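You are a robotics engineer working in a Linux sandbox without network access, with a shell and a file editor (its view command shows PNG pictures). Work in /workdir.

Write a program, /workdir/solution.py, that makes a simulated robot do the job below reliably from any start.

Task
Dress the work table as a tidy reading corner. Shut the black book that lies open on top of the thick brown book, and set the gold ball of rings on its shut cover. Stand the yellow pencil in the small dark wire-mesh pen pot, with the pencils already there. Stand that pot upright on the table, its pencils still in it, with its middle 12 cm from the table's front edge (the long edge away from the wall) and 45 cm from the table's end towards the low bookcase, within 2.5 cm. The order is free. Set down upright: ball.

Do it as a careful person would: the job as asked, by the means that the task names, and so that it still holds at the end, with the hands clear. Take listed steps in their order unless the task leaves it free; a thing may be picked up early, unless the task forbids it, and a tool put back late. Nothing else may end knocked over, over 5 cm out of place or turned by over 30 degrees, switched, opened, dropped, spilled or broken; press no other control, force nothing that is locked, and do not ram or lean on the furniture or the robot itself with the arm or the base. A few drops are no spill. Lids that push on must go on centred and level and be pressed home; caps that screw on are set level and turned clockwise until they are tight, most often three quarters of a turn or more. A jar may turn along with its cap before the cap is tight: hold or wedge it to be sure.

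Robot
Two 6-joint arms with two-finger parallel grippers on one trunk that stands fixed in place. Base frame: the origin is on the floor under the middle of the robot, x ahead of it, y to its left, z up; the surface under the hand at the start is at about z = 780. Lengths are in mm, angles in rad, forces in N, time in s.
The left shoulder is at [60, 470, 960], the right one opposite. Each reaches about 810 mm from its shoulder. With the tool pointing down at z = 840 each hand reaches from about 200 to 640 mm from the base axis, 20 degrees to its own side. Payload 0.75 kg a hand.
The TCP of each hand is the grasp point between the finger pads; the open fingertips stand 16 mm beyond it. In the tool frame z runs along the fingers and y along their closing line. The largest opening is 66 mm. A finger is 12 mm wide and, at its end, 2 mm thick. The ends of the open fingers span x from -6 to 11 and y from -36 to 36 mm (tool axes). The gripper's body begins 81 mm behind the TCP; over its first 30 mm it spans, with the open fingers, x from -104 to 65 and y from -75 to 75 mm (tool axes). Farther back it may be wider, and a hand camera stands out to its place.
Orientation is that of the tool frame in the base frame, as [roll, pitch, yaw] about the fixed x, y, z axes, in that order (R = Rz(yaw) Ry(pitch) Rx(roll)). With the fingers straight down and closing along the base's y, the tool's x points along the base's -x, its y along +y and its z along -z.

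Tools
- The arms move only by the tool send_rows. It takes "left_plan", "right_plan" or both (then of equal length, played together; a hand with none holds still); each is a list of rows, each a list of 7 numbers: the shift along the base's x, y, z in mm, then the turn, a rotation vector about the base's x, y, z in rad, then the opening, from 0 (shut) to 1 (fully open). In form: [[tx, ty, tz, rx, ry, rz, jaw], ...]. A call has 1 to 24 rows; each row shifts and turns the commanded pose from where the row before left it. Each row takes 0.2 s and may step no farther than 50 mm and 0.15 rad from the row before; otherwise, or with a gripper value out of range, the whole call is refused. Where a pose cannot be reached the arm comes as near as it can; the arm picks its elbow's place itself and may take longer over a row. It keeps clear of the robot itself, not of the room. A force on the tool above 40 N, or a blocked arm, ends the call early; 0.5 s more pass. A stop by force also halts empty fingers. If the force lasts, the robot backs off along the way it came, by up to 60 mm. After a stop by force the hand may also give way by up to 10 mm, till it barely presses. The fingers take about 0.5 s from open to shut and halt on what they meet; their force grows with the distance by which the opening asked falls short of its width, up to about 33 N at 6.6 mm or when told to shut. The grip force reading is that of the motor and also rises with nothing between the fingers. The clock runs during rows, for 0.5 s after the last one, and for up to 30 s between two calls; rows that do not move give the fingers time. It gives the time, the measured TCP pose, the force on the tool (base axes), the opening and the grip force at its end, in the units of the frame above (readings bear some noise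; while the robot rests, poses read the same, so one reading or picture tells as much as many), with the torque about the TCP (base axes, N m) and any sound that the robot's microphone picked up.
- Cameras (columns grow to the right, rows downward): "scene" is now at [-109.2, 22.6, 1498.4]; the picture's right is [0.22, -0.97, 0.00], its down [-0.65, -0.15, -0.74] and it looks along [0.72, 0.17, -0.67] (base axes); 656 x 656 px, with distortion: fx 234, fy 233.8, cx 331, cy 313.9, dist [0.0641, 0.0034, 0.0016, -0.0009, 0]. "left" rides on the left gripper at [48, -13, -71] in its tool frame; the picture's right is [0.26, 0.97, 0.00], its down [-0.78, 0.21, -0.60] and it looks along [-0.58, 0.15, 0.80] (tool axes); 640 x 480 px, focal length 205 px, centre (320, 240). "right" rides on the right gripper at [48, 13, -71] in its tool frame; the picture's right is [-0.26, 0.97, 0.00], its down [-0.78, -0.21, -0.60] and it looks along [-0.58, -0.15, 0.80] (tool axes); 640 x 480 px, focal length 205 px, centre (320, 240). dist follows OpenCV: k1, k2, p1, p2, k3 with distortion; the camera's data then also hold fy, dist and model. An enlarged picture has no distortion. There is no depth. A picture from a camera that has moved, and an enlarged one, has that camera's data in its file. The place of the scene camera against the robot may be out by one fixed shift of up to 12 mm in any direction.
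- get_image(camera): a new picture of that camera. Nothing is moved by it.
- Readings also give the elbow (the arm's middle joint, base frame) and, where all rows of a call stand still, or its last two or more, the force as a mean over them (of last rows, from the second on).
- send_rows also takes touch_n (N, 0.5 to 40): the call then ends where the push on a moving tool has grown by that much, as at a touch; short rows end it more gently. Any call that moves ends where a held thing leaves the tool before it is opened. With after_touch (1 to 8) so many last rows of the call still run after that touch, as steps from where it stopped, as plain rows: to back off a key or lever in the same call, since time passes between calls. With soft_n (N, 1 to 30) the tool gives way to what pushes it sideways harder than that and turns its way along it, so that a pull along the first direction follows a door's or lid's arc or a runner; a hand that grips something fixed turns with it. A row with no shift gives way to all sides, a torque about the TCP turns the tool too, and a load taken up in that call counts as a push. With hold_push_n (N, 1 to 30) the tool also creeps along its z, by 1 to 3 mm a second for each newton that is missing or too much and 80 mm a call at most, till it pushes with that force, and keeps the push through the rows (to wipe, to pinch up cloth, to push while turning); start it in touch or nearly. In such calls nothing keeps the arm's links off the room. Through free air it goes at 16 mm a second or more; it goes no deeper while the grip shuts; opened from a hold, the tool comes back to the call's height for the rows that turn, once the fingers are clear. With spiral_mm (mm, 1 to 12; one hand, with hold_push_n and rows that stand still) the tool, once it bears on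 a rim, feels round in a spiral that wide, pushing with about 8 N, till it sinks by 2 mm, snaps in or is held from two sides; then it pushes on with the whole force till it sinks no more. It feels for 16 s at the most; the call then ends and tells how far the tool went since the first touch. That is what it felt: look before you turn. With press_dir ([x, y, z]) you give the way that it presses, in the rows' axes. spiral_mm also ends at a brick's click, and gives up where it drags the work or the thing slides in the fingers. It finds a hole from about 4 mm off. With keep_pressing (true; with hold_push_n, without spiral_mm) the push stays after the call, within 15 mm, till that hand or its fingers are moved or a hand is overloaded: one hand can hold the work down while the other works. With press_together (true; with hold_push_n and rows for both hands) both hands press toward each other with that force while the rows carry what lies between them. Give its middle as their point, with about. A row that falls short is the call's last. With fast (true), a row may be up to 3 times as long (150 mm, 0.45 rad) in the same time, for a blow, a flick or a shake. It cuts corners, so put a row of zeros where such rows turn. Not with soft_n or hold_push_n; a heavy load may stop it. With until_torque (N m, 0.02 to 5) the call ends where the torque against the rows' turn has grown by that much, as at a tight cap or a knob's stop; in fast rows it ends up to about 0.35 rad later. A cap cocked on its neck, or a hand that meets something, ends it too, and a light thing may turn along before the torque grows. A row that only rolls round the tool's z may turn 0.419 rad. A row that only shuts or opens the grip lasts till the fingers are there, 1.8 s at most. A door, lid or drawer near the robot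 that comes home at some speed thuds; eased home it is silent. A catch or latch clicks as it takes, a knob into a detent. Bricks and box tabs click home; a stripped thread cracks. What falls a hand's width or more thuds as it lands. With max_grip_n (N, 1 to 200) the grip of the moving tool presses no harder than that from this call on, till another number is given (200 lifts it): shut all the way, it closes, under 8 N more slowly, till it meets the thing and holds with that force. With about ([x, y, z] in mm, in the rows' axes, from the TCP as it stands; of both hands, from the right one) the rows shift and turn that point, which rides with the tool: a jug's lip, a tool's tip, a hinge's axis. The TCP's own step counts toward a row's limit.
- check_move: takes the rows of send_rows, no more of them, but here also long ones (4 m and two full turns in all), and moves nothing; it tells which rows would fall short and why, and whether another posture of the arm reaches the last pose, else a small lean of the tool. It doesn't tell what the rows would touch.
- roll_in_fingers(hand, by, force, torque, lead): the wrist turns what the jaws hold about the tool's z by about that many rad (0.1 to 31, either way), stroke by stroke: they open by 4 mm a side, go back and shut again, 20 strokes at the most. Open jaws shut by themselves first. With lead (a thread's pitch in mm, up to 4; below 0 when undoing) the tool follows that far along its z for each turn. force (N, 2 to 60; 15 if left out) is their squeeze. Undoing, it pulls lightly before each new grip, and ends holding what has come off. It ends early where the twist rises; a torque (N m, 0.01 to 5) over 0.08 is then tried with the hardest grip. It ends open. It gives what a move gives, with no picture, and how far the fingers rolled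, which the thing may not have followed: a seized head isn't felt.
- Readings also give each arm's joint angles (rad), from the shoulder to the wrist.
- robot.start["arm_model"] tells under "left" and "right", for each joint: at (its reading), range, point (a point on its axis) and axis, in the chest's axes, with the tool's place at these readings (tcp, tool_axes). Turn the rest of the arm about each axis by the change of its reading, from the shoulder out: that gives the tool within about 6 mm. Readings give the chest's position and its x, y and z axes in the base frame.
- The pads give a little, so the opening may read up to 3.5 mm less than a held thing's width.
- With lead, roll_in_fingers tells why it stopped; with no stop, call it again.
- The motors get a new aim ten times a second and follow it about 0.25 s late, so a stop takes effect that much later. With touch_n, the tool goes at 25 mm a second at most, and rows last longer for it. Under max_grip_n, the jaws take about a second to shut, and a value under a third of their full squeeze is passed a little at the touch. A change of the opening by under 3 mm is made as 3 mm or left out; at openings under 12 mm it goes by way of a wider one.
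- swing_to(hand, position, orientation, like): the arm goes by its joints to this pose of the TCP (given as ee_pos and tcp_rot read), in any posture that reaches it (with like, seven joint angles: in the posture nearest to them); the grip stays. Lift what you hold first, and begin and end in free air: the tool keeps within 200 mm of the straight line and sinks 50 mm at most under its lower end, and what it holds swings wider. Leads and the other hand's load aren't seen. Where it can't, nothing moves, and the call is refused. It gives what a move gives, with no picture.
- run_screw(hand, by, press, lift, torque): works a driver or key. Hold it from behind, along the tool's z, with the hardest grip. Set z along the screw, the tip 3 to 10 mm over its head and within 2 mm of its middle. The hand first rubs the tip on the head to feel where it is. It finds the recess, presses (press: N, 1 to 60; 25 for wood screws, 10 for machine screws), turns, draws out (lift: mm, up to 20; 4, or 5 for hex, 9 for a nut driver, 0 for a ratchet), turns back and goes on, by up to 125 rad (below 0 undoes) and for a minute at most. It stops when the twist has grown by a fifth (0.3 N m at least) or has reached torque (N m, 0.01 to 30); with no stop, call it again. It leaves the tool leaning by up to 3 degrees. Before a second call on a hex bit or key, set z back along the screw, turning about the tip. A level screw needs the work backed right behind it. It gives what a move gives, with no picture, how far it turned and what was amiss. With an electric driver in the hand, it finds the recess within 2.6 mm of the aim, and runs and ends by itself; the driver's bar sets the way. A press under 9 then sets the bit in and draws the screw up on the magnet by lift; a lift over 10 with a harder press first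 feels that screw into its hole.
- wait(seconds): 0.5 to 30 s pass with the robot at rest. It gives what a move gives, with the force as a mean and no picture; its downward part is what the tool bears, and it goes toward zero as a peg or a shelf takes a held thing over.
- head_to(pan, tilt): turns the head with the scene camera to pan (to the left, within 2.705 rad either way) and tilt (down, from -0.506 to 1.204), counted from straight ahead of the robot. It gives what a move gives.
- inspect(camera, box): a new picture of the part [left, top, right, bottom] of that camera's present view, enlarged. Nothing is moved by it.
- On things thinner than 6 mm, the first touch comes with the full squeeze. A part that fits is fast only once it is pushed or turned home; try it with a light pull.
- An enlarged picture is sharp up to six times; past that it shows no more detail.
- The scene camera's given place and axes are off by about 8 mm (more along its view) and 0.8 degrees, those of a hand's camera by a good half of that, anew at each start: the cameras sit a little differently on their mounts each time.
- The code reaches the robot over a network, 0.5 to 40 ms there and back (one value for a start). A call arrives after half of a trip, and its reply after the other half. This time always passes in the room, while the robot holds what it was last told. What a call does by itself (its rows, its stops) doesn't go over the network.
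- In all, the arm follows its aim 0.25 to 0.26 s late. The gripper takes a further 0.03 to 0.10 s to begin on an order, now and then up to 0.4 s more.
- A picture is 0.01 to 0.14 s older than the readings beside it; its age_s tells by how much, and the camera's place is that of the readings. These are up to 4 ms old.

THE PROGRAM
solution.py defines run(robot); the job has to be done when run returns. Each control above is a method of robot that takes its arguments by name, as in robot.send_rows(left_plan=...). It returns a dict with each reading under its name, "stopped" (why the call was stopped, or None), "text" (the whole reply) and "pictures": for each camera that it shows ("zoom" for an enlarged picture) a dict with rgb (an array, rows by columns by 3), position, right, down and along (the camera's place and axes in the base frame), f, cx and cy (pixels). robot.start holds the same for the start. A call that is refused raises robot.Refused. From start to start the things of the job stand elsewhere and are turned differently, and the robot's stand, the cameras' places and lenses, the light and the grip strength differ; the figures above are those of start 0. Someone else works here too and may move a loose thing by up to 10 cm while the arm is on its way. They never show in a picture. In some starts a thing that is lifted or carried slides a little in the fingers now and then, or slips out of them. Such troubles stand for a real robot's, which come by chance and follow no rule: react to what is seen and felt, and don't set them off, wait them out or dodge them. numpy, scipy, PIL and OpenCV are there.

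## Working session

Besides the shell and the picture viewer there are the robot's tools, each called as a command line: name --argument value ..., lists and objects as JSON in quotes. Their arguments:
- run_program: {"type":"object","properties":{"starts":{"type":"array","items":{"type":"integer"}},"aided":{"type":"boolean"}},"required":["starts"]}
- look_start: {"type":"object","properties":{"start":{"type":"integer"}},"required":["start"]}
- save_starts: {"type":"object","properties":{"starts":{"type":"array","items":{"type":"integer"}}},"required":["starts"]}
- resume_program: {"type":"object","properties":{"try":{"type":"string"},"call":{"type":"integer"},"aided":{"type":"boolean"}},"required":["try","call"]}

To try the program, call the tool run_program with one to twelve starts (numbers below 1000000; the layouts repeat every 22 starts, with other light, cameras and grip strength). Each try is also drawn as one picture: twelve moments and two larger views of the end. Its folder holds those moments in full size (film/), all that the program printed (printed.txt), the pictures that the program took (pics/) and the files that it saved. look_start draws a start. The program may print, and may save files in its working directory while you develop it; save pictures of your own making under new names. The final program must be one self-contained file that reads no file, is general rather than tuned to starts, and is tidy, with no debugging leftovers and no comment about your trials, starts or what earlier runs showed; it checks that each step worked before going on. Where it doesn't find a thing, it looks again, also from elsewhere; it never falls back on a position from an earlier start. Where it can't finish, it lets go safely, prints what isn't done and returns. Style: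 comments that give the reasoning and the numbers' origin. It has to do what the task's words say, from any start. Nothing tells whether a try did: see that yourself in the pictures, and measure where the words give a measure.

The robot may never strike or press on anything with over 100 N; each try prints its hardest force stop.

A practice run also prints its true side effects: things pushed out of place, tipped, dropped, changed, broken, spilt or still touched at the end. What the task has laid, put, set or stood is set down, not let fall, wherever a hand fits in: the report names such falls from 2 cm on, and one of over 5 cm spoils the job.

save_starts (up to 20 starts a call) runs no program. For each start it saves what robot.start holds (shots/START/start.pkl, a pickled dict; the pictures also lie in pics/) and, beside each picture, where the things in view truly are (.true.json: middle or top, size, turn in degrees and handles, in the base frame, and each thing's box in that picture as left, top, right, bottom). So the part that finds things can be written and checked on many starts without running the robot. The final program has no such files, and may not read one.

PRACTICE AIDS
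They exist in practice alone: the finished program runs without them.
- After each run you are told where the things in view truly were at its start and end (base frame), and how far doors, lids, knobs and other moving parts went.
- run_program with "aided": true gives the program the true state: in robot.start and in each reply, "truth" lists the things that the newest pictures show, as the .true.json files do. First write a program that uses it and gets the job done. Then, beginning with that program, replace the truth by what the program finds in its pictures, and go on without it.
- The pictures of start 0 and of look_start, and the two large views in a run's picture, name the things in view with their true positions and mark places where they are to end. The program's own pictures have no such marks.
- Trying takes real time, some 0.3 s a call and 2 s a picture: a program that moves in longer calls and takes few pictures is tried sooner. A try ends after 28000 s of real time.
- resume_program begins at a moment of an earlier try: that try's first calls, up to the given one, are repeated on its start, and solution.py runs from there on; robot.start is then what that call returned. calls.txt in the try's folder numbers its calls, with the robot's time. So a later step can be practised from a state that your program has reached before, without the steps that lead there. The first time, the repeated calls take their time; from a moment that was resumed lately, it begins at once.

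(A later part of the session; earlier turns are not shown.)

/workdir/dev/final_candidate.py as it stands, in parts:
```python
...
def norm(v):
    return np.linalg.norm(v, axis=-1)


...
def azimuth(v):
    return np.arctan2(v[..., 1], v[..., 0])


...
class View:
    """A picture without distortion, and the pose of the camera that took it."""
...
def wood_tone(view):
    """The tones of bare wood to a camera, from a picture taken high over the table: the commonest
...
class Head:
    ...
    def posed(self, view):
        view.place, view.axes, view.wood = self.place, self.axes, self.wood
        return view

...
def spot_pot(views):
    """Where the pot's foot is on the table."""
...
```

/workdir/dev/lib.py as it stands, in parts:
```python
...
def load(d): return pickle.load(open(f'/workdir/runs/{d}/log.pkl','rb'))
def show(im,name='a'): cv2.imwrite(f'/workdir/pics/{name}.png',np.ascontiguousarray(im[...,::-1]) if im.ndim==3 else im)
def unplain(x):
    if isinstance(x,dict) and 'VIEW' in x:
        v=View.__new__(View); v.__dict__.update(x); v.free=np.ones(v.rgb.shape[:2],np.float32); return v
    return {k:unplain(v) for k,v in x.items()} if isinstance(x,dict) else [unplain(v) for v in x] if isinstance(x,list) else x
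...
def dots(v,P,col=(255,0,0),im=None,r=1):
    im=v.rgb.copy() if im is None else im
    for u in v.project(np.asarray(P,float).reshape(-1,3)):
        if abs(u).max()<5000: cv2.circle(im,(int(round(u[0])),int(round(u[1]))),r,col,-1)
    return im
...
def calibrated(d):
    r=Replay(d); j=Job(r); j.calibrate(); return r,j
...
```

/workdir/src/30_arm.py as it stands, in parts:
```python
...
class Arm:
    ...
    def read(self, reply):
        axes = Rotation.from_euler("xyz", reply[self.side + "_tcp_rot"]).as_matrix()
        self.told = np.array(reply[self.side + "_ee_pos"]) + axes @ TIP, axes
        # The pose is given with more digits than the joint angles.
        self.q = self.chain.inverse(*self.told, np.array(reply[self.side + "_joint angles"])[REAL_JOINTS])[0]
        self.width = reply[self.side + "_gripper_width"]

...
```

```bash
cd /workdir && cat dev/lib.py | head -120; ls dev; sed -n '/^class Pot/,/^class Pencil/p' src/40_things.py
```

```text
import glob,pickle,time,sys
for _f in sorted(glob.glob('/workdir/src/*.py')): exec(compile(open(_f).read(),_f,'exec'))
np.set_printoptions(precision=1,suppress=True,linewidth=190)
def load(d): return pickle.load(open(f'/workdir/runs/{d}/log.pkl','rb'))
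def show(im,name='a'): cv2.imwrite(f'/workdir/pics/{name}.png',np.ascontiguousarray(im[...,::-1]) if im.ndim==3 else im)
def unplain(x):
    if isinstance(x,dict) and 'VIEW' in x:
        v=View.__new__(View); v.__dict__.update(x); v.free=np.ones(v.rgb.shape[:2],np.float32); return v
    return {k:unplain(v) for k,v in x.items()} if isinstance(x,dict) else [unplain(v) for v in x] if isinstance(x,list) else x
def data(s): return unplain(pickle.load(open(sorted(glob.glob(f'/workdir/runs/*_start{s}/data.pkl'))[-1],'rb')))
def have(): return sorted({int(p.split('start')[1].split('/')[0]) for p in glob.glob('/workdir/runs/*/data.pkl')})
def grid(ims,n,w=None):
    h=ims[0].shape[0] if w is None else int(ims[0].shape[0]*w/ims[0].shape[1]); w=w or ims[0].shape[1]
    ims=[cv2.resize(i,(w,h),interpolation=cv2.INTER_AREA) for i in ims]; ims+=[ims[0]*0]*(-len(ims)%n)
    return np.vstack([np.hstack(ims[i:i+n]) for i in range(0,len(ims),n)])
def dots(v,P,col=(255,0,0),im=None,r=1):
    im=v.rgb.copy() if im is None else im
    for u in v.project(np.asarray(P,float).reshape(-1,3)):
        if abs(u).max()<5000: cv2.circle(im,(int(round(u[0])),int(round(u[1]))),r,col,-1)
    return im
import json
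def truth(s):
    T={}
    for t in json.load(open(f'/workdir/shots/{s}/pics/000_scene.true.json'))['things']:
        if t['name']!='pencil' or t['tilt']<20: T[t['name']]=t
    return T
class Fake:
    def __init__(s,n): s.start=pickle.load(open(f'/workdir/shots/{n}/start.pkl','rb'))
def world(s):
    T=truth(s); r=Fake(s); arms=[Arm(r,'left'),Arm(r,'right')]
    c=T['cover of marsh and meadowsweet']; book=Book([*c['pivot'][:2],azimuth(np.array(T['book']['centre'])-c['pivot']),np.radians(c['now'])])
    f=np.array(T['pen pot']['centre'])*[1,1,0]+780*UP
    pot=Pot(f,np.array([leaning(f,np.array(x)) for x in ([1.25,-1.7],[1.85,-1.92])]))
    goal=f+[-209,100,0]
    p=T['pencil']; pencil=Pencil(np.array(p['centre']),heading(np.radians(p['yaw'])))
    return arms,book,pot,pencil,np.array(T['ring ball ornament']['centre']),goal
def pics(d,a,b,n=5,w=320,name='a'):
    L=load(d); ims=[]
    for i,(c,k,r) in enumerate(L):
        if c in('get_image','inspect') and a<=i<b:
            im=cv2.resize(list(r['pictures'].values())[0]['rgb'],(w,w*3//4),interpolation=cv2.INTER_AREA); cv2.putText(im,str(i),(3,16),0,.6,(255,0,0),2); ims.append(im)
    show(grid(ims,n),name)
def calls(d,a,b):
    for i,(c,k,r) in enumerate(load(d)):
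        if a<=i<b:
            if c=='send_rows':
                s='left' if 'left_plan' in k else 'right'; P=np.array(k[s+'_plan'])
                print(i,s[0],len(P),P[:,:3].sum(0),'->',np.array(r[s+'_ee_pos']),'F',np.array(r[s+'_force']).round(),'w',r[s+'_gripper_width'],r['stopped'] or '')
            elif c!='note': print(i,c,k.get('camera',''))
class End(Exception): pass
class Replay:
    class Refused(Exception): pass
    def __init__(s,d): s.L=[x for x in load(d) if x[0]!='note']; s.start=s.L[0][2]; s.i=0
    def __getattr__(s,n):
        def f(**k):
            s.i+=1
            if s.i>=len(s.L) or s.L[s.i][0]!=n: raise End(f'{s.i} {n}')
            return s.L[s.i][2]
        return f
def woody(d):
    "gives the views of a data set their wood tones"
    vs=[]
    def walk(x):
        if isinstance(x,View): vs.append(x)
        elif isinstance(x,dict): [walk(v) for v in x.values()]
        elif isinstance(x,list): [walk(v) for v in x]
    walk(d); return vs
def sightings(d,stop=10**9):
    "(call, side, view with its told pose) of every whole hand picture"
    return [(i,k['camera'],r) for i,(c,k,r) in enumerate(load(d)) if c=='get_image' and k['camera']!='scene' and i<stop]
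class Stub:
    "gives one logged reply for any call"
    class Refused(Exception): pass
    def __init__(s,r): s.r=r
    def __getattr__(s,n): return lambda **k: s.r
def calibrated(d):
    r=Replay(d); j=Job(r); j.calibrate(); return r,j
def walk_log(d,stop=10**9):
    "yields (index, kind, view, job) for each picture after the calibration; hand views have been sighted"
    r,j=calibrated(d); L=r.L; sweep=[]; arms={a.side:a for a in j.arms}
    boxes=[k['box'] for c,k,_ in L if c=='inspect' and k['camera']=='scene'][:3]
    for i in range(r.i+1,min(len(L),stop)):
        c,k,rep=L[i]
        if c=='send_rows':
            for a in j.arms: a.read(rep)
        elif c=='inspect' and k['camera']=='scene':
            v=j.head.posed(View(rep['pictures']['zoom']))
            if k['box'][2]-k['box'][0]>150 and abs(np.array(boxes)-k['box']).max(1).min()<15:
                sweep.append(v)
                if len(sweep)==3: j.sweep=sweep; j.table=GrainMap(sweep); sweep=[]; yield i,'sweep',j.sweep,j
            else: yield i,'head',v,j
        elif c=='inspect':
            a=arms[k['camera']]; v=View(rep['pictures']['zoom']); yield i,'zoom',a.put_camera(v,a.posture_of(v),a.error),j
        elif c=='get_image':
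            a=arms[k['camera']]; a.robot=Stub(dict(L[i-1][2],pictures=rep['pictures'],stopped=None)); p=a.pose
            try: out=a.sight(j.table); a.jump=a.pose[0]-p[0]; a.out=out; j.last=a; yield i,'hand',out[0],j
            except Failed: yield i,'lost',None,j
def views(d):
    g,out=pickle.load(open(f'/workdir/runs/{d}/views.pkl','rb')); return g,[(i,k,unplain(v)) for i,k,v in out]
ball0.py
ball1.py
balls.pkl
ballshots.pkl
balltruth.py
base.py
check.py
cue.py
drop.py
drop112.pkl
drop113.pkl
e.py
ed.py
final_candidate.py
fing.py
fing2.py
fing3.py
fr.py
full.py
lib.py
loc.py
loc10.pkl
loc19.pkl
loc2.py
loc3.pkl
log.py
look_023_start110.pkl
look_023_start112.pkl
look_023_start113.pkl
look_023_start119.pkl
look_025_start122.pkl
look_025_start124.pkl
look_025_start126.pkl
look_025_start129.pkl
look_025_start137.pkl
look_025_start159.pkl
looks.pkl
mkset.py
p1.py
p2.py
p3.py
q.py
q2.py
q3.py
q4.py
set1.py
set2.py
solution_023.py
spy.py
src_ctx5
t1.py
t2.py
t3.py
vote.py
class Pot:
    """The pen pot: the middle of its foot, and the two ends of each pencil that stands in it."""

    RADIUS, HEIGHT, FLOOR = 38.5, 98.0, 3.0  # to the middle of the rim's wire; it is 80 across

    def __init__(self, foot, pencils):
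        self.foot, self.pencils = foot, pencils

    def pencil_distance(self, points):
        return np.min([line_distance(points, *ends) for ends in self.pencils], axis=0) - Pencil.RADIUS

    def distance(self, points):
        local = points - self.foot
        body = np.maximum(norm(local[..., :2]) - 40, local[..., 2] - self.HEIGHT)
        return np.minimum(body, self.pencil_distance(points))


def leaning(foot, x):
    """The ends of pencils in the pot at `foot` that reach from the foot of its wall at one
    heading over its rim at another."""
    low = foot + 32 * heading(x[..., 0]) + 6 * UP
    return low, low + 2 * Pencil.HALF * unit(foot + 32 * heading(x[..., 1]) + Pot.HEIGHT * UP - low)


def find_leaning(view, paint, foot):
    """The ends of the pencil of some paint in the pot."""
    scale = view.f / norm(foot - view.place)
    paint, shares = blur(paint, 2 * scale), np.linspace(0.14, 0.9, 40)[:, None]

    def score(x):
        low, high = leaning(foot, x)
        pixels = view.project(low[:, None] + shares * (high - low)[:, None])
        painted = (sample(paint, pixels).mean(1) - 0.1) * norm(pixels[:, -1] - pixels[:, 0]) / scale
        # A pencil slides until it lies nearly right across the pot.
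        return painted - 15 * (1 + np.cos(x[:, 1] - x[:, 0]))

    tried = lattice(*[np.arange(0, 2 * np.pi, 0.1)] * 2)
    return leaning(foot, climb(score, tried[score(tried).argmax()], [0.05, 0.05], 1)[0])


def pot_score(view, sigma):
    """Gives a score for feet of the pot: a grey wire circle above a dark grey disc."""
    tone = off_wood(view, sigma)
    grey = ramp(-tone[..., 0] - tone[..., 1], 0.05, 0.3)
    dark = ramp(-tone[..., 2], 0.4, 0.9)
    out = ring(1.0, 40)[0]
    wire = blur(grey * (0.5 + 0.5 * dark), sigma)
    floor = blur(grey * dark, sigma)

    def score(feet):
        def at(image, radius, height):
            return sample(image, view.project(feet[:, None] + radius * out + height * UP))

        rim = at(wire, Pot.RADIUS, Pot.HEIGHT - 2) - at(wire, Pot.RADIUS + 7, Pot.HEIGHT - 2)
        foot = at(floor, Pot.RADIUS - 6, 3) - at(floor, Pot.RADIUS + 7, 3)
        return np.sqrt(np.maximum(rim.mean(1), 0) * np.maximum(foot.mean(1), 0))

    return score


def pot_near(view, foot):
    """The score of the best foot for the pot near a given one, at the same height, and that foot."""
    foot, value = climb(pot_score(view, 0.7), foot, [3, 3, 0])
    return value, foot


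def spot_pot(views):
    """Where the pot's foot is on the table."""
    found = [(0.0, None)]
    for view in views:
        feet = map_points(lattice(np.arange(0, MAP_SHAPE[0], 5), np.arange(0, MAP_SHAPE[1], 5)))
        feet = feet[view.shows(view.project(feet)) & view.shows(view.project(feet + Pot.HEIGHT * UP))]
        if len(feet):
            found.append(pot_near(view, feet[pot_score(view, 1.5)(feet).argmax()]))
    value, foot = max(found, key=lambda one: one[0])
    if value < 0.25:
        raise Failed("the pen pot is not in view")
    return foot


def find_pot(views, zoom):
    view = zoom(spot_pot(views) + 70 * UP, 120)
    foot, tone = spot_pot([view]), off_wood(view)
    paints = ramp(tone[..., 0], 0.3, 0.7), ramp(-tone[..., 1], 0.45, 0.7)  # red and blue
    return Pot(foot, np.array([find_leaning(view, paint, foot) for paint in paints]))


class Pencil:
```

```bash
cd /workdir && cat runs/029_start200/pics/003_scene.json; cat > dev/r1.py <<'E'
exec(open('/workdir/dev/lib.py').read())
import os
def pic(p):
    j=json.load(open(p[:-4]+'.json')); j=j.get('camera_data',j); j['rgb']=cv2.imread(p)[...,::-1].copy(); return j
for d in sys.argv[1:]:
    fs=sorted(glob.glob(f'/workdir/runs/{d}/pics/*_zoom.png'))
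    w=View(pic(sorted(glob.glob(f'/workdir/runs/{d}/pics/*_scene.png'))[1])); wood=wood_tone(w)
    print(d,w.place)
    for f in fs:
        v=View(pic(f))
        if norm(v.place-w.place)>5: continue
        v.wood=wood
        try: print(os.path.basename(f),round(v.f),spot_pot([v])[:2])
        except Failed: pass
E
python dev/r1.py 029_start200; sed -n '/^def find_corner/,/^def /p' src/*.py
```

```text
{"position": [-115.3, -0.1, 1485.3], "right": [-0.0014, -1.0, 0.0], "down": [-0.7633, 0.0011, -0.646], "along": [0.646, -0.0009, -0.7633], "f": 301.4, "cx": 331.0, "cy": 313.9, "fy": 301.1, "dist": [0.0641, 0.0034, 0.0016, -0.0009, 0], "model": "radial", "age_s": 0.116}029_start200 [-115.3   -0.1 1485.3]
009_zoom.png 1042 [ 720.2 -485. ]
011_zoom.png 1041 [523.1  -6.1]
043_zoom.png 1305 [522.9  -4.1]
052_zoom.png 1058 [ 719.4 -485.4]
054_zoom.png 1052 [522.9  -6.1]
055_zoom.png 1331 [522.8  -4.2]
056_zoom.png 2476 [522.9  -7.1]
057_zoom.png 2473 [522.9  -6.9]
080_zoom.png 2473 [522.  -3.]
102_zoom.png 1058 [ 719.6 -484.8]
103_zoom.png 1052 [298.3  89.6]
104_zoom.png 1052 [298.3  89.6]
106_zoom.png 2091 [297.8  89.6]
107_zoom.png 2091 [297.8  89.6]
138_zoom.png 1058 [ 719.2 -485.2]
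139_zoom.png 1052 [298.3  89.6]
140_zoom.png 1052 [298.3  89.8]
141_zoom.png 1168 [ 719.2 -485. ]
142_zoom.png 2091 [297.8  89.6]
143_zoom.png 2091 [297.8  89.6]
170_zoom.png 1523 [297.9  90. ]
175_zoom.png 2091 [297.8  89.6]
184_zoom.png 1058 [ 719.6 -484.8]
185_zoom.png 1052 [298.7  90. ]
186_zoom.png 1052 [298.7  90. ]
187_zoom.png 1168 [ 719.2 -485.6]
188_zoom.png 2091 [299.2  90.4]
189_zoom.png 2091 [299.2  90.4]
237_zoom.png 1058 [ 719.2 -485.2]
238_zoom.png 1052 [298.7  90. ]
239_zoom.png 1052 [298.7  90. ]
240_zoom.png 1168 [ 719.4 -485.4]
242_zoom.png 2091 [299.2  90.4]
243_zoom.png 2091 [299.2  90.4]
def find_corner(view):
    """The table's front left corner, and the directions towards the wall and towards that end."""
    tone = off_wood(view, 2.0)
    # The floor beside the table is greyer and darker; the cloth, at the end, is yellower.
    top = ramp(tone[..., 0] + tone[..., 1], -0.15, 0.1) + ramp(tone[..., 2], -0.4, 0.2)
    along, inward = np.linspace(20, 420, 30), np.linspace(15, 220, 20)
    edge = np.concatenate([np.outer(along, [0, -1, 0]), np.outer(inward, [1, 0, 0])])
    inside = np.repeat([[1.0, 0, 0], [0, -1.0, 0]], [len(along), len(inward)], axis=0)

    def placed(x, points):
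        return points @ np.swapaxes(yaw(x[..., 2]), -1, -2) + (x * [1, 1, 0] + TABLE_Z * UP)[..., None, :]

    def score(x):
        pixels = np.array([view.project(placed(x, edge + d * inside)) for d in (-12, -5, 5, 12)])
        values = sample(top, pixels)
        steps = np.clip(values[2:].min(0) - values[:2].max(0), -0.3, 0.3) * view.shows(pixels).all(0)
        return steps.mean(1) / 0.3

    tried = lattice(np.arange(130, 420, 4), np.arange(380, 800, 4), [0.0])
    x, contrast = climb(score, tried[score(tried).argmax()], [4, 4, 0.02], 2)
    x, share = fit_edges([view], lambda x, *_, **__: (placed(x, edge), np.cross(UP, inside), True),
                         x, [10, 10, 0.03], (6, 3))
    if contrast < 0.3 or share < 0.5:
        raise Failed("the table's corner is not in view")
    return np.array([x[0], x[1], TABLE_Z]), heading(x[2]), heading(x[2] + np.pi / 2)


class Book:
    """The black book: the middle of its hinge, the heading from there to the pages' far edge,
    and how far the cover is open. The sizes are measured in pictures of it."""

    LENGTH, WIDTH, BOARD, TOP = 221.0, 136.0, 2.5, 839.0
    PAGE = (107.0, 132.0, 836.5)  # half its length, its far edge, its height

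    def __init__(self, x):
        self.x = np.array(x, float)
        self.hinge = np.array([x[0], x[1], self.TOP])
        self.out, self.side, self.angle = heading(x[2]), heading(x[2] + np.pi / 2), x[3]
        self.middle = self.hinge + self.out * (self.WIDTH / 2 - 4)

    def radial(self, angle):
        return np.multiply.outer(np.cos(angle), self.out) + np.multiply.outer(np.sin(angle), UP)

    def cover_corners(self):
        """Those of its inner face."""
        half, far = self.side * self.LENGTH / 2, self.radial(self.angle) * self.WIDTH
        inward = self.radial(self.angle - np.pi / 2) * self.BOARD
        return self.hinge + inward + np.array([-half, far - half, far + half, half])

    def page_corners(self):
        half, far = self.side * self.PAGE[0], self.out * self.PAGE[1]
        return self.hinge + np.array([-half, far - half, far + half, half]) + (self.PAGE[2] - self.TOP) * UP

    def outline(self):
        cover, page = self.cover_corners(), self.page_corners()
        return outline_points([(cover[k], cover[(k + 1) % 4]) for k in range(4)]
                              + [(page[k], page[k + 1]) for k in range(3)], 16)

    def stack_distance(self, points):
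        """From both books without the cover. The brown one is 239 by 155 and ends at z = 820."""
        axes = self.out, self.side, UP
        return np.minimum(box_distance(points, self.hinge, axes, [-9, -111, -60], [136, 111, -2.5]),
                          box_distance(points, self.hinge, axes, [-24, -122, -60], [140, 122, -19]))

    def distance(self, points):
        axes = self.radial(self.angle), self.side, self.radial(self.angle - np.pi / 2)
        return np.minimum(self.stack_distance(points),
                          box_distance(points, self.hinge, axes, [0, -111, 0], [self.WIDTH, 111, self.BOARD]))


def whiteness(view):
```

View /workdir/runs/029_start200/pics/051_left.png

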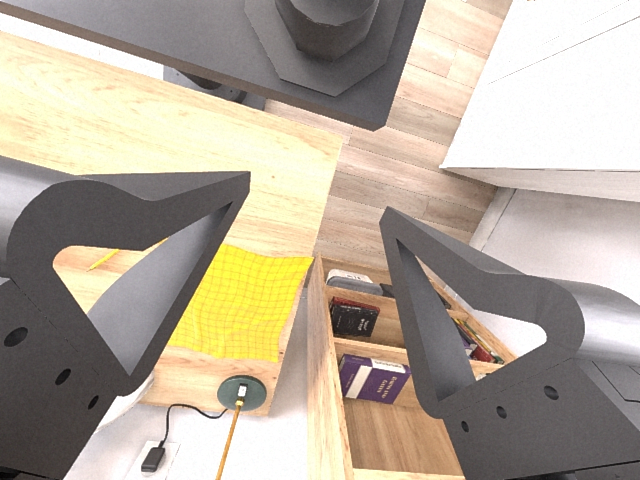

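```bash
cd /workdir && ./mk full && cat src/30_arm.py
```

```text
ok 2102 lines


# ---------------------------------------------------------------- the arms

# All hand poses below are those of the "tip": the point midway between the fingers' ends, with
# the tool's axes. The ends span x from -6 to 11 and stand 16 beyond the TCP.
TIP = np.array([2.5, 0.0, 16.0])
WIDEST = 66.0
# One finger's outline as its camera sees it, from the back over the end to the pad's far edge:
# (x, distance behind the pad, z), triangulated from pictures at several openings.
FINGER_OUTLINE = np.array([[[9.35, 8.9, -20], [5, 1.4, 0]], [[5, 0, 0], [-5, 0, 0]], [[-5, 0, 0], [-9, 0, -28]]])
REAL_JOINTS = [0, 1, 3, 4, 5, 6]  # the third of the seven that are listed never moves
LEVER = np.array([1, 1, 1, 200, 200, 200.0])  # weighs turns against shifts by the hand's length


class Chain:
    """The kinematics of one arm, for single postures or arrays of them."""

    def __init__(self, start, side):
        model = start["arm_model"][side]
        chest = np.array(start["chest position"])
        self.zero = np.array(model["at"])[REAL_JOINTS]
        self.range = np.array(model["range"])[REAL_JOINTS]
        self.points = np.array(model["point"])[REAL_JOINTS] + chest
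        self.lines = unit(np.array(model["axis"])[REAL_JOINTS])
        self.axes = Rotation.from_matrix(np.array(model["tool_axes"]).T).as_matrix()
        self.tip = np.array(model["tcp"]) + chest + self.axes @ TIP
        self.shoulder = self.points[1]

    def forward(self, q):
        """The tip's place and axes, and the Jacobian."""
        spin, shift = np.broadcast_to(np.eye(3), q.shape[:-1] + (3, 3)), np.zeros(q.shape[:-1] + (3,))
        lines, points = [], []
        for joint, (line, point) in enumerate(zip(self.lines, self.points)):
            lines.append(spin @ line)
            points.append(spin @ point + shift)
            spin = spin @ turn((q[..., joint, None] - self.zero[joint]) * line)
            shift = points[-1] - spin @ point
        place = spin @ self.tip + shift
        lines, points = np.stack(lines, -2), np.stack(points, -2)
        jacobian = np.concatenate([np.cross(lines, place[..., None, :] - points), lines], -1)
        return place, spin @ self.axes, np.swapaxes(jacobian, -1, -2)

    def inverse(self, place, axes, q):
        """The posture next to q that gives this pose, and how far it stays off."""
        q = np.array(np.broadcast_to(q, place.shape[:-1] + (6,)))
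        for _ in range(40):
            at, frame, jacobian = self.forward(q)
            error = np.concatenate([place - at, turn_vector(axes @ np.swapaxes(frame, -1, -2))], -1) * LEVER
            if abs(error).max() < 0.02:
                break
            weighted = np.swapaxes(jacobian, -1, -2) * LEVER
            damped = weighted @ np.swapaxes(weighted, -1, -2) + 25 * np.eye(6)
            step = np.linalg.solve(damped, weighted @ error[..., None])[..., 0]
            q += step / np.maximum(1, abs(step).max(-1, keepdims=True) / 0.4)
        return q, norm(error)

    def posture(self, place, axes):
        """The elbow-up posture with the wrist bent down that gives this pose, and how far it stays off."""
        pan = self.lines[0, 2]
        out = place - 200 * axes[..., 2] - self.shoulder
        bearing = np.arctan2(out[..., 1], out[..., 0])
        roll = np.arctan2(-axes[..., 1, 0], -axes[..., 0, 0]) - bearing
        roll = (roll + np.pi) % (2 * np.pi) - np.pi
        one = np.ones_like(bearing)
        guess = np.stack([pan * bearing, 0 * one, 1.4 * one, 0 * one, 1.3 * one, -pan * roll], -1)
        q, miss = self.inverse(place, axes, guess)
        q[..., 5] = (q[..., 5] + np.pi) % (2 * np.pi) - np.pi
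        return q, miss

    def slack(self, q, miss):
        """How far a posture is from any joint's end, a stretched elbow or a straight wrist."""
        ends = np.minimum(q - self.range[:, 0], self.range[:, 1] - q).min(-1)
        return np.where(miss < 0.5, np.minimum(ends, np.minimum(q[..., 2] - 0.45, q[..., 4] - 0.15)), -1.0)


class Arm:
    """Moves one hand to true poses. What the readings get wrong is modelled as an offset of each
    joint and a shift of the whole arm, which every sighting of the table brings up to date."""

    def __init__(self, robot, side):
        self.robot, self.side = robot, side
        self.chain = Chain(robot.start, side)
        self.forget()
        self.opening = WIDEST
        self.read(robot.start)
        self.play, self.lead = np.zeros(6), np.zeros(6)
        self.q_sighted = self.q
        self.approaches = []  # the poses from which it has gone for a thing
        self.trail = []  # the postures that it has passed since it last took hold of a thing
        camera = View(robot.start["pictures"][side])
        self.told_mount = (camera.place - self.told[0]) @ self.told[1], self.told[1].T @ camera.axes
        self.mount, self.wood = self.told_mount, None

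    def forget(self):
        """Takes the readings as they come: some degrees and about a centimetre out."""
        self.error, self.doubt = np.zeros(9), np.diag([0.04] * 6 + [12.0] * 3) ** 2

    def read(self, reply):
        axes = Rotation.from_euler("xyz", reply[self.side + "_tcp_rot"]).as_matrix()
        self.told = np.array(reply[self.side + "_ee_pos"]) + axes @ TIP, axes
        # The pose is given with more digits than the joint angles.
        self.q = self.chain.inverse(*self.told, np.array(reply[self.side + "_joint angles"])[REAL_JOINTS])[0]
        self.width = reply[self.side + "_gripper_width"]

    def true_pose(self, q, error):
        place, axes, _ = self.chain.forward(q + error[:6])
        return place + error[6:], axes

    @property
    def pose(self):
        return self.true_pose(self.q, self.error)

    def posture(self, place, axes):
        """Joint readings for true poses, and their slack (negative if out of reach)."""
        q, miss = self.chain.posture(place - self.error[6:], axes)
        q = q - self.error[:6]
        return q, self.chain.slack(q, miss)

    def posture_near(self, pose, q):
        q, miss = self.chain.inverse(pose[0] - self.error[6:], pose[1], q + self.error[:6])
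        q = q - self.error[:6]
        if miss > 1 or np.any(q < self.chain.range[:, 0]) or np.any(q > self.chain.range[:, 1]):
            raise Failed(f"the {self.side} arm can't reach {pose[0].round()}")
        return q

    # ---- moving

    def send(self, aims, pace=30.0):
        """Plays rows from each aim, a pose as the arm itself reckons it, to the next: `pace` mm
        and 1/250 of that in rad to a row at most."""
        poses = subdivided(aims, pace)
        rows = [[*map(float, (b[0] - b[1] @ TIP) - (a[0] - a[1] @ TIP)), *map(float, turn_vector(b[1] @ a[1].T)),
                 float(self.opening / WIDEST)] for a, b in zip(poses, poses[1:])]
        for first in range(0, len(rows), 24):
            reply = self.robot.send_rows(**{self.side + "_plan": rows[first:first + 24]})
            self.read(reply)
            if reply["stopped"]:
                self.lead = np.zeros(6)
                raise Failed(f"the {self.side} arm was stopped: {reply['stopped']}")

    def drive(self, postures, pace):
        """Goes through postures. Friction keeps each joint behind its aim, so a joint that turns
        back has its aim sent across first."""
        aims = [self.chain.forward(self.q + self.lead)[:2]]
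        for last, q in zip([self.q, *postures], postures):
            self.lead = np.clip(self.lead + self.play * (q - last) / 0.003, -self.play / 2, self.play / 2)
            aims.append(self.chain.forward(q + self.lead)[:2])
        self.send(aims, pace)
        self.trail += list(postures)

    def follow(self, poses, pace=20.0):
        """Goes straight from one true pose to the next."""
        postures = [self.q]
        for pose in subdivided([self.pose, *poses], 0.9 * pace)[1:]:
            postures.append(self.posture_near(pose, postures[-1]))
        self.drive(postures[1:], pace)

    def swing(self, pose, pace=30.0):
        """Goes by the joints to a true pose; both ends are high above the things."""
        q, slack = self.posture(*pose)
        if slack < 0:
            raise Failed(f"the {self.side} arm can't reach {pose[0].round()}")
        postures = np.linspace(self.q, q, int(abs(q - self.q).max() / 0.1) + 2)
        places, axes, _ = self.chain.forward(postures)
        # A path by the joints sags in the middle; keep it at least as high as its lower end.
        places[:, 2] = np.maximum(places[:, 2], places[[0, -1], 2].min())
        self.drive(self.chain.inverse(places, axes, postures)[0][1:], pace)

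    def settle(self, pose, within=1.5, tries=8):
        """Corrects till the tip is within so many mm, and the hand as many degrees, of a pose."""
        weights = np.array([1, 1, 1, 57, 57, 57.0])
        owed = np.zeros(3)
        for _ in range(tries):
            place, axes, jacobian = self.chain.forward(self.q + self.error[:6])
            missing = np.concatenate([pose[0] - place - self.error[6:], turn_vector(pose[1] @ axes.T)]) * weights
            if max(norm(missing[:3]), norm(missing[3:])) < within:
                return True
            if norm(owed) > 15:
                break  # more than friction is in the way
            jacobian = jacobian * weights[:, None]
            cost = np.full(6, 10.0)
            for _ in range(2):
                step = np.linalg.solve(jacobian.T @ jacobian + np.diag(cost ** 2), jacobian.T @ missing)
                # Small amounts are left to the joints that needn't turn back for them.
                cost = np.where((step * self.lead < 0) & (abs(step) < self.play / 4), 6000 * self.play, cost)
            before, turning = self.q, step * self.lead < 0
            self.drive([before + step], 12.0)
            short = before + step - self.q
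            owed += jacobian[:3] @ short
            # A joint that stuck has not crossed its play yet; one that ran on has less than thought.
            stuck = (short * step > 0.7 * step * step) & (abs(step) > 0.0015)
            self.lead -= stuck * np.sign(step) * self.play / 8
            self.play = np.maximum(self.play + turning * np.minimum(short * np.sign(step) + 0.001, 0), 0.002)
            self.lead = np.clip(self.lead, -self.play / 2, self.play / 2)
        return False

    def touch_down(self, pose):
        """Goes down to a pose at which it expects to meet something, and on till it stalls."""
        owed = np.zeros(6)
        for _ in range(5):
            before = self.pose[0][2]
            target = np.append(pose[0][:2], min(pose[0][2] - 1, before - 2.5)), pose[1]
            self.follow([target], 3.0)
            owed += self.posture_near(target, self.q) - self.q
            # Higher up, a stall is more likely a joint's friction.
            stalled = before - self.pose[0][2] < 1 and before < pose[0][2] + 2.5
            # The arm gives 0.8 N a millimetre, so an aim 22 beyond it is well past any friction.
            if stalled or norm(self.chain.forward(self.q + owed)[0] - self.told[0]) > 22:
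                break
        # The joints are springs. With each aim back in the middle of its play, friction holds
        # the hand still when the fingers open or shut.
        self.send([self.chain.forward(q)[:2] for q in (self.q + self.lead + owed, self.q)])
        self.lead = np.zeros(6)

    def grip(self):
        """Shuts the fingers. Empty, they read 0; the thinnest thing, the pot's wall, reads 2 or more."""
        self.open_to(0.0)
        self.trail = [self.q]
        if not self.holds:
            raise Failed("the fingers shut on nothing")

    @property
    def holds(self):
        return self.opening == 0 and self.width > 1

    def take_back(self):
        """Carries what it holds back the way it came, and sets it down where it took it."""
        start = self.true_pose(self.trail[0], self.error)
        aloft = [q for q in self.trail[::-1] if self.true_pose(q, self.error)[0][2] > start[0][2] + 6]
        self.drive(aloft or [self.q], 12.0)
        self.touch_down(start)

    def rest(self, rows=2):
        self.send([self.told] * (rows + 1))

    def open_to(self, opening):
        self.opening = opening
        self.rest(3)

    def feel_play(self):
        """Rocks all joints to and fro, in free air, to measure their play."""
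        rock = np.array([1, -1, 1, 1, 1, 1]) * 0.07
        self.play, self.lead = np.zeros(6), np.zeros(6)
        self.drive([self.q + rock], 20.0)
        before = self.q
        self.drive([self.q - rock], 20.0)
        # It varies with the load, and too little does less harm than too much.
        self.play = 0.7 * np.clip(abs(rock) - abs(self.q - before), 0.003, 0.05)
        self.lead = -np.sign(rock) * self.play / 2

    # ---- seeing

    def posture_of(self, view):
        """The joint readings at which a picture was taken, from the camera pose that came with it."""
        axes = view.axes @ self.told_mount[1].T
        return self.chain.inverse(view.place - axes @ self.told_mount[0], axes, self.q)[0]

    def put_camera(self, view, q, error):
        place, axes = self.true_pose(q, error)
        view.place, view.axes, view.wood = place + axes @ self.mount[0], axes @ self.mount[1], self.wood
        return view

    def enlarged(self, middle, half):
        """The part of the camera's view within `half` pixels up and down from a pixel."""
        half = np.array([half * 4 / 3, half])
        middle = np.clip(middle, half, [640, 480] - half)
        box = [int(v) for v in (*(middle - half), *(middle + half))]
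        return View(self.robot.inspect(camera=self.side, box=box)["pictures"]["zoom"])

    def zoom(self, point, radius):
        """An enlarged picture, with its true pose, of all within `radius` of a point."""
        whole = self.put_camera(View(self.robot.start["pictures"][self.side]), self.q, self.error)
        depth = max((point - whole.place) @ whole.axes[:, 2], 30.0)
        view = self.enlarged(whole.project(point), min(whole.f * radius / depth, 240))
        return self.put_camera(view, self.posture_of(view), self.error)

    def sight(self, table):
        """Finds the hand's true pose from the grain. Gives the view, and the matches in it."""
        self.rest()
        view = View(self.robot.get_image(camera=self.side)["pictures"][self.side])
        q = self.posture_of(view)
        if self.wood is None:
            self.wood = wood_tone(view)
        # Play in the joints changes the error by some tenths of a degree after any move, and
        # their sag by about a degree for each rad travelled.
        drift = 0.006 + 0.015 * abs(q - self.q_sighted).max()
        doubt = self.doubt + np.diag([drift] * 6 + [0.5] * 3) ** 2
        spread = np.linalg.cholesky(doubt)
        # The patches tolerate about 4 degrees of twist; the first sighting may be off by 10.
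        for twist in (0.0, 0.08, -0.08, 0.16, -0.16):
            self.put_camera(view, q, self.error)
            view.axes = yaw(twist) @ view.axes
            try:
                for reach in (55, 10, 4):
                    pixels, points = table.match(view, reach)

                    def misfit(x):
                        self.put_camera(view, q, self.error + spread @ x)
                        return np.concatenate([(view.on_plane(pixels) - points)[:, :2].ravel() / 0.7, x])

                    fit = least_squares(misfit, np.zeros(9), loss="soft_l1")
                    residue = misfit(fit.x)[:-9]
            except Failed:
                continue
            if np.median(abs(residue)) < 1.5 and norm(fit.x) < 20:
                self.error = self.error + spread @ fit.x
                self.doubt = spread @ np.linalg.inv(fit.jac.T @ fit.jac + 0.1 * np.eye(9)) @ spread.T
                self.q_sighted = q
                return view, pixels, points
        raise Failed(f"the {self.side} hand can't find itself over the table")

    def find_fingers(self):
        """Measures where the camera sits relative to the fingers, from their outlines at two
        openings: the mount is out by up to 10 mm, more than the fine grips allow."""
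        shots = []
        for opening in (36.0, WIDEST):
            self.open_to(opening)
            view = self.enlarged([320, 220], 90)
            view.place, view.axes = self.told_mount
            sides = np.repeat([-1, 1], 30)[:, None]
            points, directions = outline_points(np.concatenate(
                [FINGER_OUTLINE * [1, s, 1] + [0, s * self.width / 2, 0] for s in (-1, 1)]), 10)
            outward = view.across(points, directions)[1] * sides
            # The fingers are darker than all but few things behind them.
            shots.append((view, points, outward, np.minimum(view.rgb.max(-1), 140)))
        shifts = lattice(*[np.arange(-18, 18.1, 1.0)] * 3)
        score = sum(rise(blur(light, 3))(view.project(points - shifts[:, None]), 4 * outward).mean(1)
                    for view, points, outward, light in shots)
        x = np.concatenate([shifts[score.argmax()], np.zeros(3)])

        def pixels_of(x, view, points):
            view.place, view.axes = self.told_mount[0] + x[:3], turn(x[3:]) @ self.told_mount[1]
            return view.project(points)

        for reach in (8, 3):
            edges = [snap(rise(blur(light, 0.8)), pixels_of(x, view, points), outward, reach)
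                     for view, points, outward, light in shots]

            def misfit(x):
                parts = [((pixels_of(x, view, points) - found) * outward).sum(1)[strength > 8]
                         for (view, points, outward, _), (found, strength) in zip(shots, edges)]
                return np.concatenate(parts + [x[3:] / 0.003])  # its turn is within half a degree

            fit = least_squares(misfit, x, loss="soft_l1", x_scale=[1, 1, 1, 0.01, 0.01, 0.01])
            x = fit.x
        if np.sum(abs(fit.fun[:-3]) < 2) < 75:
            raise Failed(f"the {self.side} hand's fingers can't be made out")
        self.mount = self.told_mount[0] + x[:3], turn(x[3:]) @ self.told_mount[1]
```

run_program --starts '[200]' --aided false

```text
start 200: the program ran to its end; ended at 327 s after 224 calls; force stops 0; side effects: none; picture: runs/030_start200/film.png
truly, at the start (base frame, mm): pencil middle [538.0, 144.0, 784.0], turned -43.0 degrees; pen pot middle [530.0, 0.0, 829.0], turned -90.0 degrees; cover of marsh and meadowsweet middle [346.0, -201.0, 841.0], turned to 179.0 degrees (shut 0.0, open 185.0); ring ball ornament middle [274.0, -204.0, 810.0], turned 98.0 degrees; book middle [479.0, -201.0, 825.0], turned -90.0 degrees; work table top top [616.0, -150.0, 780.0], turned -90.0 degrees; pages of marsh and meadowsweet middle [477.0, -201.0, 833.0], turned to -0.0 degrees (shut 0.0, open 180.0); cover of the far side of the moor middle [474.0, -200.0, 819.0], turned to -0.0 degrees (shut 0.0, open 185.0); inner swivel ring middle [274.0, -204.0, 810.0], turned to -10.3 degrees (shut 0.0, open 360.0); outer swivel ring middle [274.0, -204.0, 810.0], turned to 64.8 degrees (shut 0.0, open 360.0); middle swivel ring middle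 [274.0, -204.0, 810.0], turned to 28.2 degrees (shut 0.0, open 360.0); pages of the far side of the moor middle [468.0, -200.0, 809.0], turned to -0.0 degrees (shut 0.0, open 180.0); book middle [470.0, -200.0, 790.0], turned -90.0 degrees; pencil middle [520.0, -16.0, 857.0], turned -91.0 degrees; pencil middle [533.0, -17.0, 856.0], turned -99.0 degrees; loan card middle [530.0, -410.0, 781.0], turned -96.0 degrees
truly, at the end (base frame, mm): pencil middle [290.0, 111.0, 857.0], turned -92.0 degrees; pen pot middle [305.0, 95.0, 829.0], turned -88.0 degrees; cover of marsh and meadowsweet middle [483.0, -198.0, 837.0], turned to -0.0 degrees (shut 0.0, open 185.0); ring ball ornament middle [476.0, -196.0, 887.0], turned 80.0 degrees; book middle [480.0, -198.0, 825.0], turned -91.0 degrees; work table top top [616.0, -150.0, 780.0], turned -90.0 degrees; spray bottle trigger middle [542.0, -810.0, 1005.0], turned to -0.0 degrees (shut 0.0, open 20.0); sponge middle [520.0, -625.0, 796.0]; loan card middle [530.0, -410.0, 781.0], turned -96.0 degrees; middle swivel ring middle [476.0, -196.0, 887.0], turned to 34.2 degrees (shut 0.0, open 360.0); inner swivel ring middle [476.0, -196.0, 887.0], turned to -13.0 degrees (shut 0.0, open 360.0); outer swivel ring middle [476.0, -196.0, 887.0], turned to 72.2 degrees (shut 0.0, open 360.0); spray bottle middle [530.0, -775.0, 915.0], turned 110.0 degrees; rubber stamp middle [605.0, -515.0, 819.0], turned -78.0 degrees
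truly, parts that move: cover of marsh and meadowsweet turns from 0 (shut) to 185 (open) degrees: 179 at the start, -0 to 179 on the way, -0 at the end; pages of marsh and meadowsweet turns from 0 (shut) to 180 (open) degrees: -0 at the start, -0 to -0 on the way, -0 at the end; cover of the far side of the moor turns from 0 (shut) to 185 (open) degrees: -0 at the start, -0 to -0 on the way, -0 at the end; inner swivel ring turns from 0 (shut) to 360 (open) degrees: -10.3 at the start, -13 to -10.3 on the way, -13 at the end; outer swivel ring turns from 0 (shut) to 360 (open) degrees: 64.8 at the start, 64.8 to 72.2 on the way, 72.2 at the end; middle swivel ring turns from 0 (shut) to 360 (open) degrees: 28.2 at the start, 28.2 to 34.2 on the way, 34.2 at the end; pages of the far side of the moor turns from 0 (shut) to 180 (open) degrees: -0 at the start, -0 to -0 on the way, -0 at the end; lamp shade turns from 0 (shut) to 55 (open) degrees: -0 at the start, -0 to -0 on the way, -0 at the end
The reading corner is dressed.
```

```bash
cd /workdir && grep survey runs/030_start200/dev.txt; ls -d runs/02[1-9]* runs/030* | tr '\n' ' '; cat > dev/r2.py <<'E'
exec(open('/workdir/dev/lib.py').read())
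_fc=find_corner
keep={}
def find_corner(v):
    r=_fc(v); keep['v']=v; keep['r']=r; return r
out={}
for d in sys.argv[1:]:
    try: r,j=calibrated(d)
    except Exception as e: print(d,'x',repr(e)); continue
    c,w,e=keep['r']
    sw=[j.head.posed(v) for v in j.sweep]
    try: foot=spot_pot(sw)
    except Failed: foot=np.zeros(3)
    print(d,'corner',c[:2],'yaw',round(float(np.degrees(azimuth(w))),2),'goal',j.goal[:2],'pot',foot[:2],'goal-pot-true',j.goal[:2]-foot[:2]-[-209,100],flush=True)
    out[d]=dict(v=dict(keep['v'].__dict__,VIEW=1),sw=[dict(v.__dict__,VIEW=1) for v in sw],r=keep['r'],foot=foot,whole=j.head.whole)
    pickle.dump(out[d],open(f'/workdir/runs/{d}/corner.pkl','wb'))
E
python dev/r2.py 030_start200
```

```text
51 survey pot [226.2 -98.3] pencil [536.8 136.3 784. ] book [ 411.  -203.9] [359.9 179. ] ball [ 258.  -200.   828.5]
91 survey pot [ 3.9 -2.9] pencil [537.3 135.9 784. ] book [ 411.1 -203.7] [360.  178.9] ball [ 258.  -200.   828.5]
119 survey pot [ 3.9 -2.9] pencil [537.3 135.9 784. ] book [ 411.1 -198.7] [358.5   0. ] ball [ 260.  -200.   828.5]
160 survey pot [ 4.1 -2.9] pencil [287.9 109.1 862.1] book [ 411.1 -198.7] [358.5   0. ] ball [ 260.  -200.   828.5]
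221 survey pot [ 4.1 -2.9] pencil [287.9 109.1 862.1] book [ 410.1 -198.7] [358.5   0. ] ball [ 471.  -199.   887.5]
runs/021_start23 runs/021_start26 runs/021_start28 runs/021_start29 runs/021_start49 runs/022_start32 runs/022_start33 runs/022_start35 runs/022_start37 runs/022_start39 runs/022_start40 runs/022_start42 runs/022_start43 runs/023_start110 runs/023_start112 runs/023_start113 runs/023_start115 runs/023_start118 runs/023_start119 runs/024_start115 runs/025_start122 runs/025_start124 runs/025_start126 runs/025_start129 runs/025_start137 runs/025_start159 runs/026_start110 runs/026_start112 runs/026_start113 runs/027_start113 runs/027_start119 runs/027_start124 runs/027_start137 runs/028_start113 runs/028_start122 runs/028_start126 runs/029_start200 runs/029_start201 runs/029_start202 runs/029_start203 runs/029_start204 runs/029_start205 runs/030_start200 030_start200 corner [180.5 544. ] yaw -0.34 goal [297.8  93.3] pot [524.8  -4.6] goal-pot-true [-18.   -2.1]
```

```bash
cd /workdir && (python dev/r2.py $(cd runs; ls -d 021* 022*) > /tmp/a.txt & python dev/r2.py $(cd runs; ls -d 023* 025*) > /tmp/b.txt; wait); cat /tmp/a.txt /tmp/b.txt; cat > dev/r3.py <<'E'
exec(open('/workdir/dev/lib.py').read())
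d=unplain(pickle.load(open(f'/workdir/runs/{sys.argv[1]}/corner.pkl','rb')))
v=d['v']; c,w,e=d['r']
P=np.concatenate([c+np.outer(np.arange(0,700,15),-e),c+np.outer(np.arange(0,400,15),w)])
a=cv2.resize(dots(v,P,r=0)[:300,:450],None,fx=2.6,fy=2.6)
ims=[cv2.resize(dots(s,P,r=1),(585,585)) for s in d['sw'][1:]]
show(np.vstack([a,np.hstack(ims)]))
E
python dev/r3.py 030_start200
```

```text
021_start23 corner [201.5 595.5] yaw -0.59 goal [316.9 144.3] pot [521.3  43.5] goal-pot-true [4.6 0.8]
021_start26 corner [215.6 538.9] yaw 0.41 goal [338.9  89.8] pot [545.   -6.5] goal-pot-true [ 2.9 -3.7]
021_start28 corner [194.6 647.4] yaw 0.03 goal [314.8 197.5] pot [522.  100.8] goal-pot-true [ 1.8 -3.3]
021_start29 corner [185.6 556.5] yaw 0.64 goal [310.6 107.8] pot [516.2  12. ] goal-pot-true [ 3.3 -4.2]
021_start49 corner [190.5 647.8] yaw 0.18 goal [311.9 198.2] pot [520.6 100.6] goal-pot-true [ 0.3 -2.4]
022_start32 corner [190.5 613.8] yaw 0.23 goal [312.4 164.3] pot [518.7  67.4] goal-pot-true [ 2.7 -3.1]
022_start33 corner [181.8 553.3] yaw -0.38 goal [298.8 102.5] pot [503.7   2.6] goal-pot-true [ 4.1 -0.1]
022_start35 corner [204.7 599.5] yaw 1.48 goal [336.3 152.8] pot [544.1  58.9] goal-pot-true [ 1.3 -6.1]
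022_start37 corner [190.1 592.3] yaw 0.07 goal [310.6 142.4] pot [516.7  44.1] goal-pot-true [ 3.  -1.7]
022_start39 corner [193.8 654.9] yaw -0.19 goal [312.3 204.5] pot [519.2 105.9] goal-pot-true [ 2.  -1.4]
022_start40 corner [214.7 550.7] yaw -0.02 goal [334.5 100.7] pot [539.4   2.2] goal-pot-true [ 4.1 -1.6]
022_start42 corner [165.4 593.7] yaw -0.25 goal [283.4 143.2] pot [488.5  43.5] goal-pot-true [ 3.9 -0.3]
022_start43 corner [212.7 591.6] yaw -0.4 goal [329.6 140.8] pot [534.4  40.9] goal-pot-true [ 4.2 -0.2]
023_start110 corner [284.5 648.3] yaw -0.15 goal [403.3 197.9] pot [611.8 100.9] goal-pot-true [ 0.5 -3. ]
023_start112 corner [191.4 545.3] yaw 0.31 goal [313.9  95.9] pot [518.3  -1.5] goal-pot-true [ 4.5 -2.6]
023_start113 corner [173.3 602.4] yaw 0.65 goal [298.4 153.8] pot [507.   57.9] goal-pot-true [ 0.4 -4.1]
023_start115 corner [203.7 645.9] yaw -0.48 goal [320.  194.9] pot [526.5  95.8] goal-pot-true [ 2.5 -0.9]
023_start118 corner [257.4 601. ] yaw -0.03 goal [377.2 151. ] pot [583.9  52.8] goal-pot-true [ 2.3 -1.8]
023_start119 corner [239.5 661.8] yaw 0.41 goal [362.7 212.7] pot [570.4 116.5] goal-pot-true [ 1.3 -3.8]
025_start122 corner [176.2 555.7] yaw 1.44 goal [307.5 108.9] pot [515.6  15.4] goal-pot-true [ 0.9 -6.5]
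025_start124 corner [217.1 598.4] yaw -0.51 goal [333.1 147.3] pot [538.3  46.3] goal-pot-true [3.8 1. ]
025_start126 corner [264.9 605.7] yaw 0.3 goal [387.3 156.4] pot [595.4  59.1] goal-pot-true [ 0.9 -2.7]
025_start129 corner [248.2 668.6] yaw 0.28 goal [370.4 219.2] pot [577.9 122.6] goal-pot-true [ 1.5 -3.4]
025_start137 corner [193.1 637.2] yaw 0.88 goal [319.9 189.1] pot [527.8  94.2] goal-pot-true [ 1.2 -5.1]
025_start159 corner [210.9 636.6] yaw -0.3 goal [328.5 186. ] pot [535.8  87.1] goal-pot-true [ 1.8 -1.1]
```

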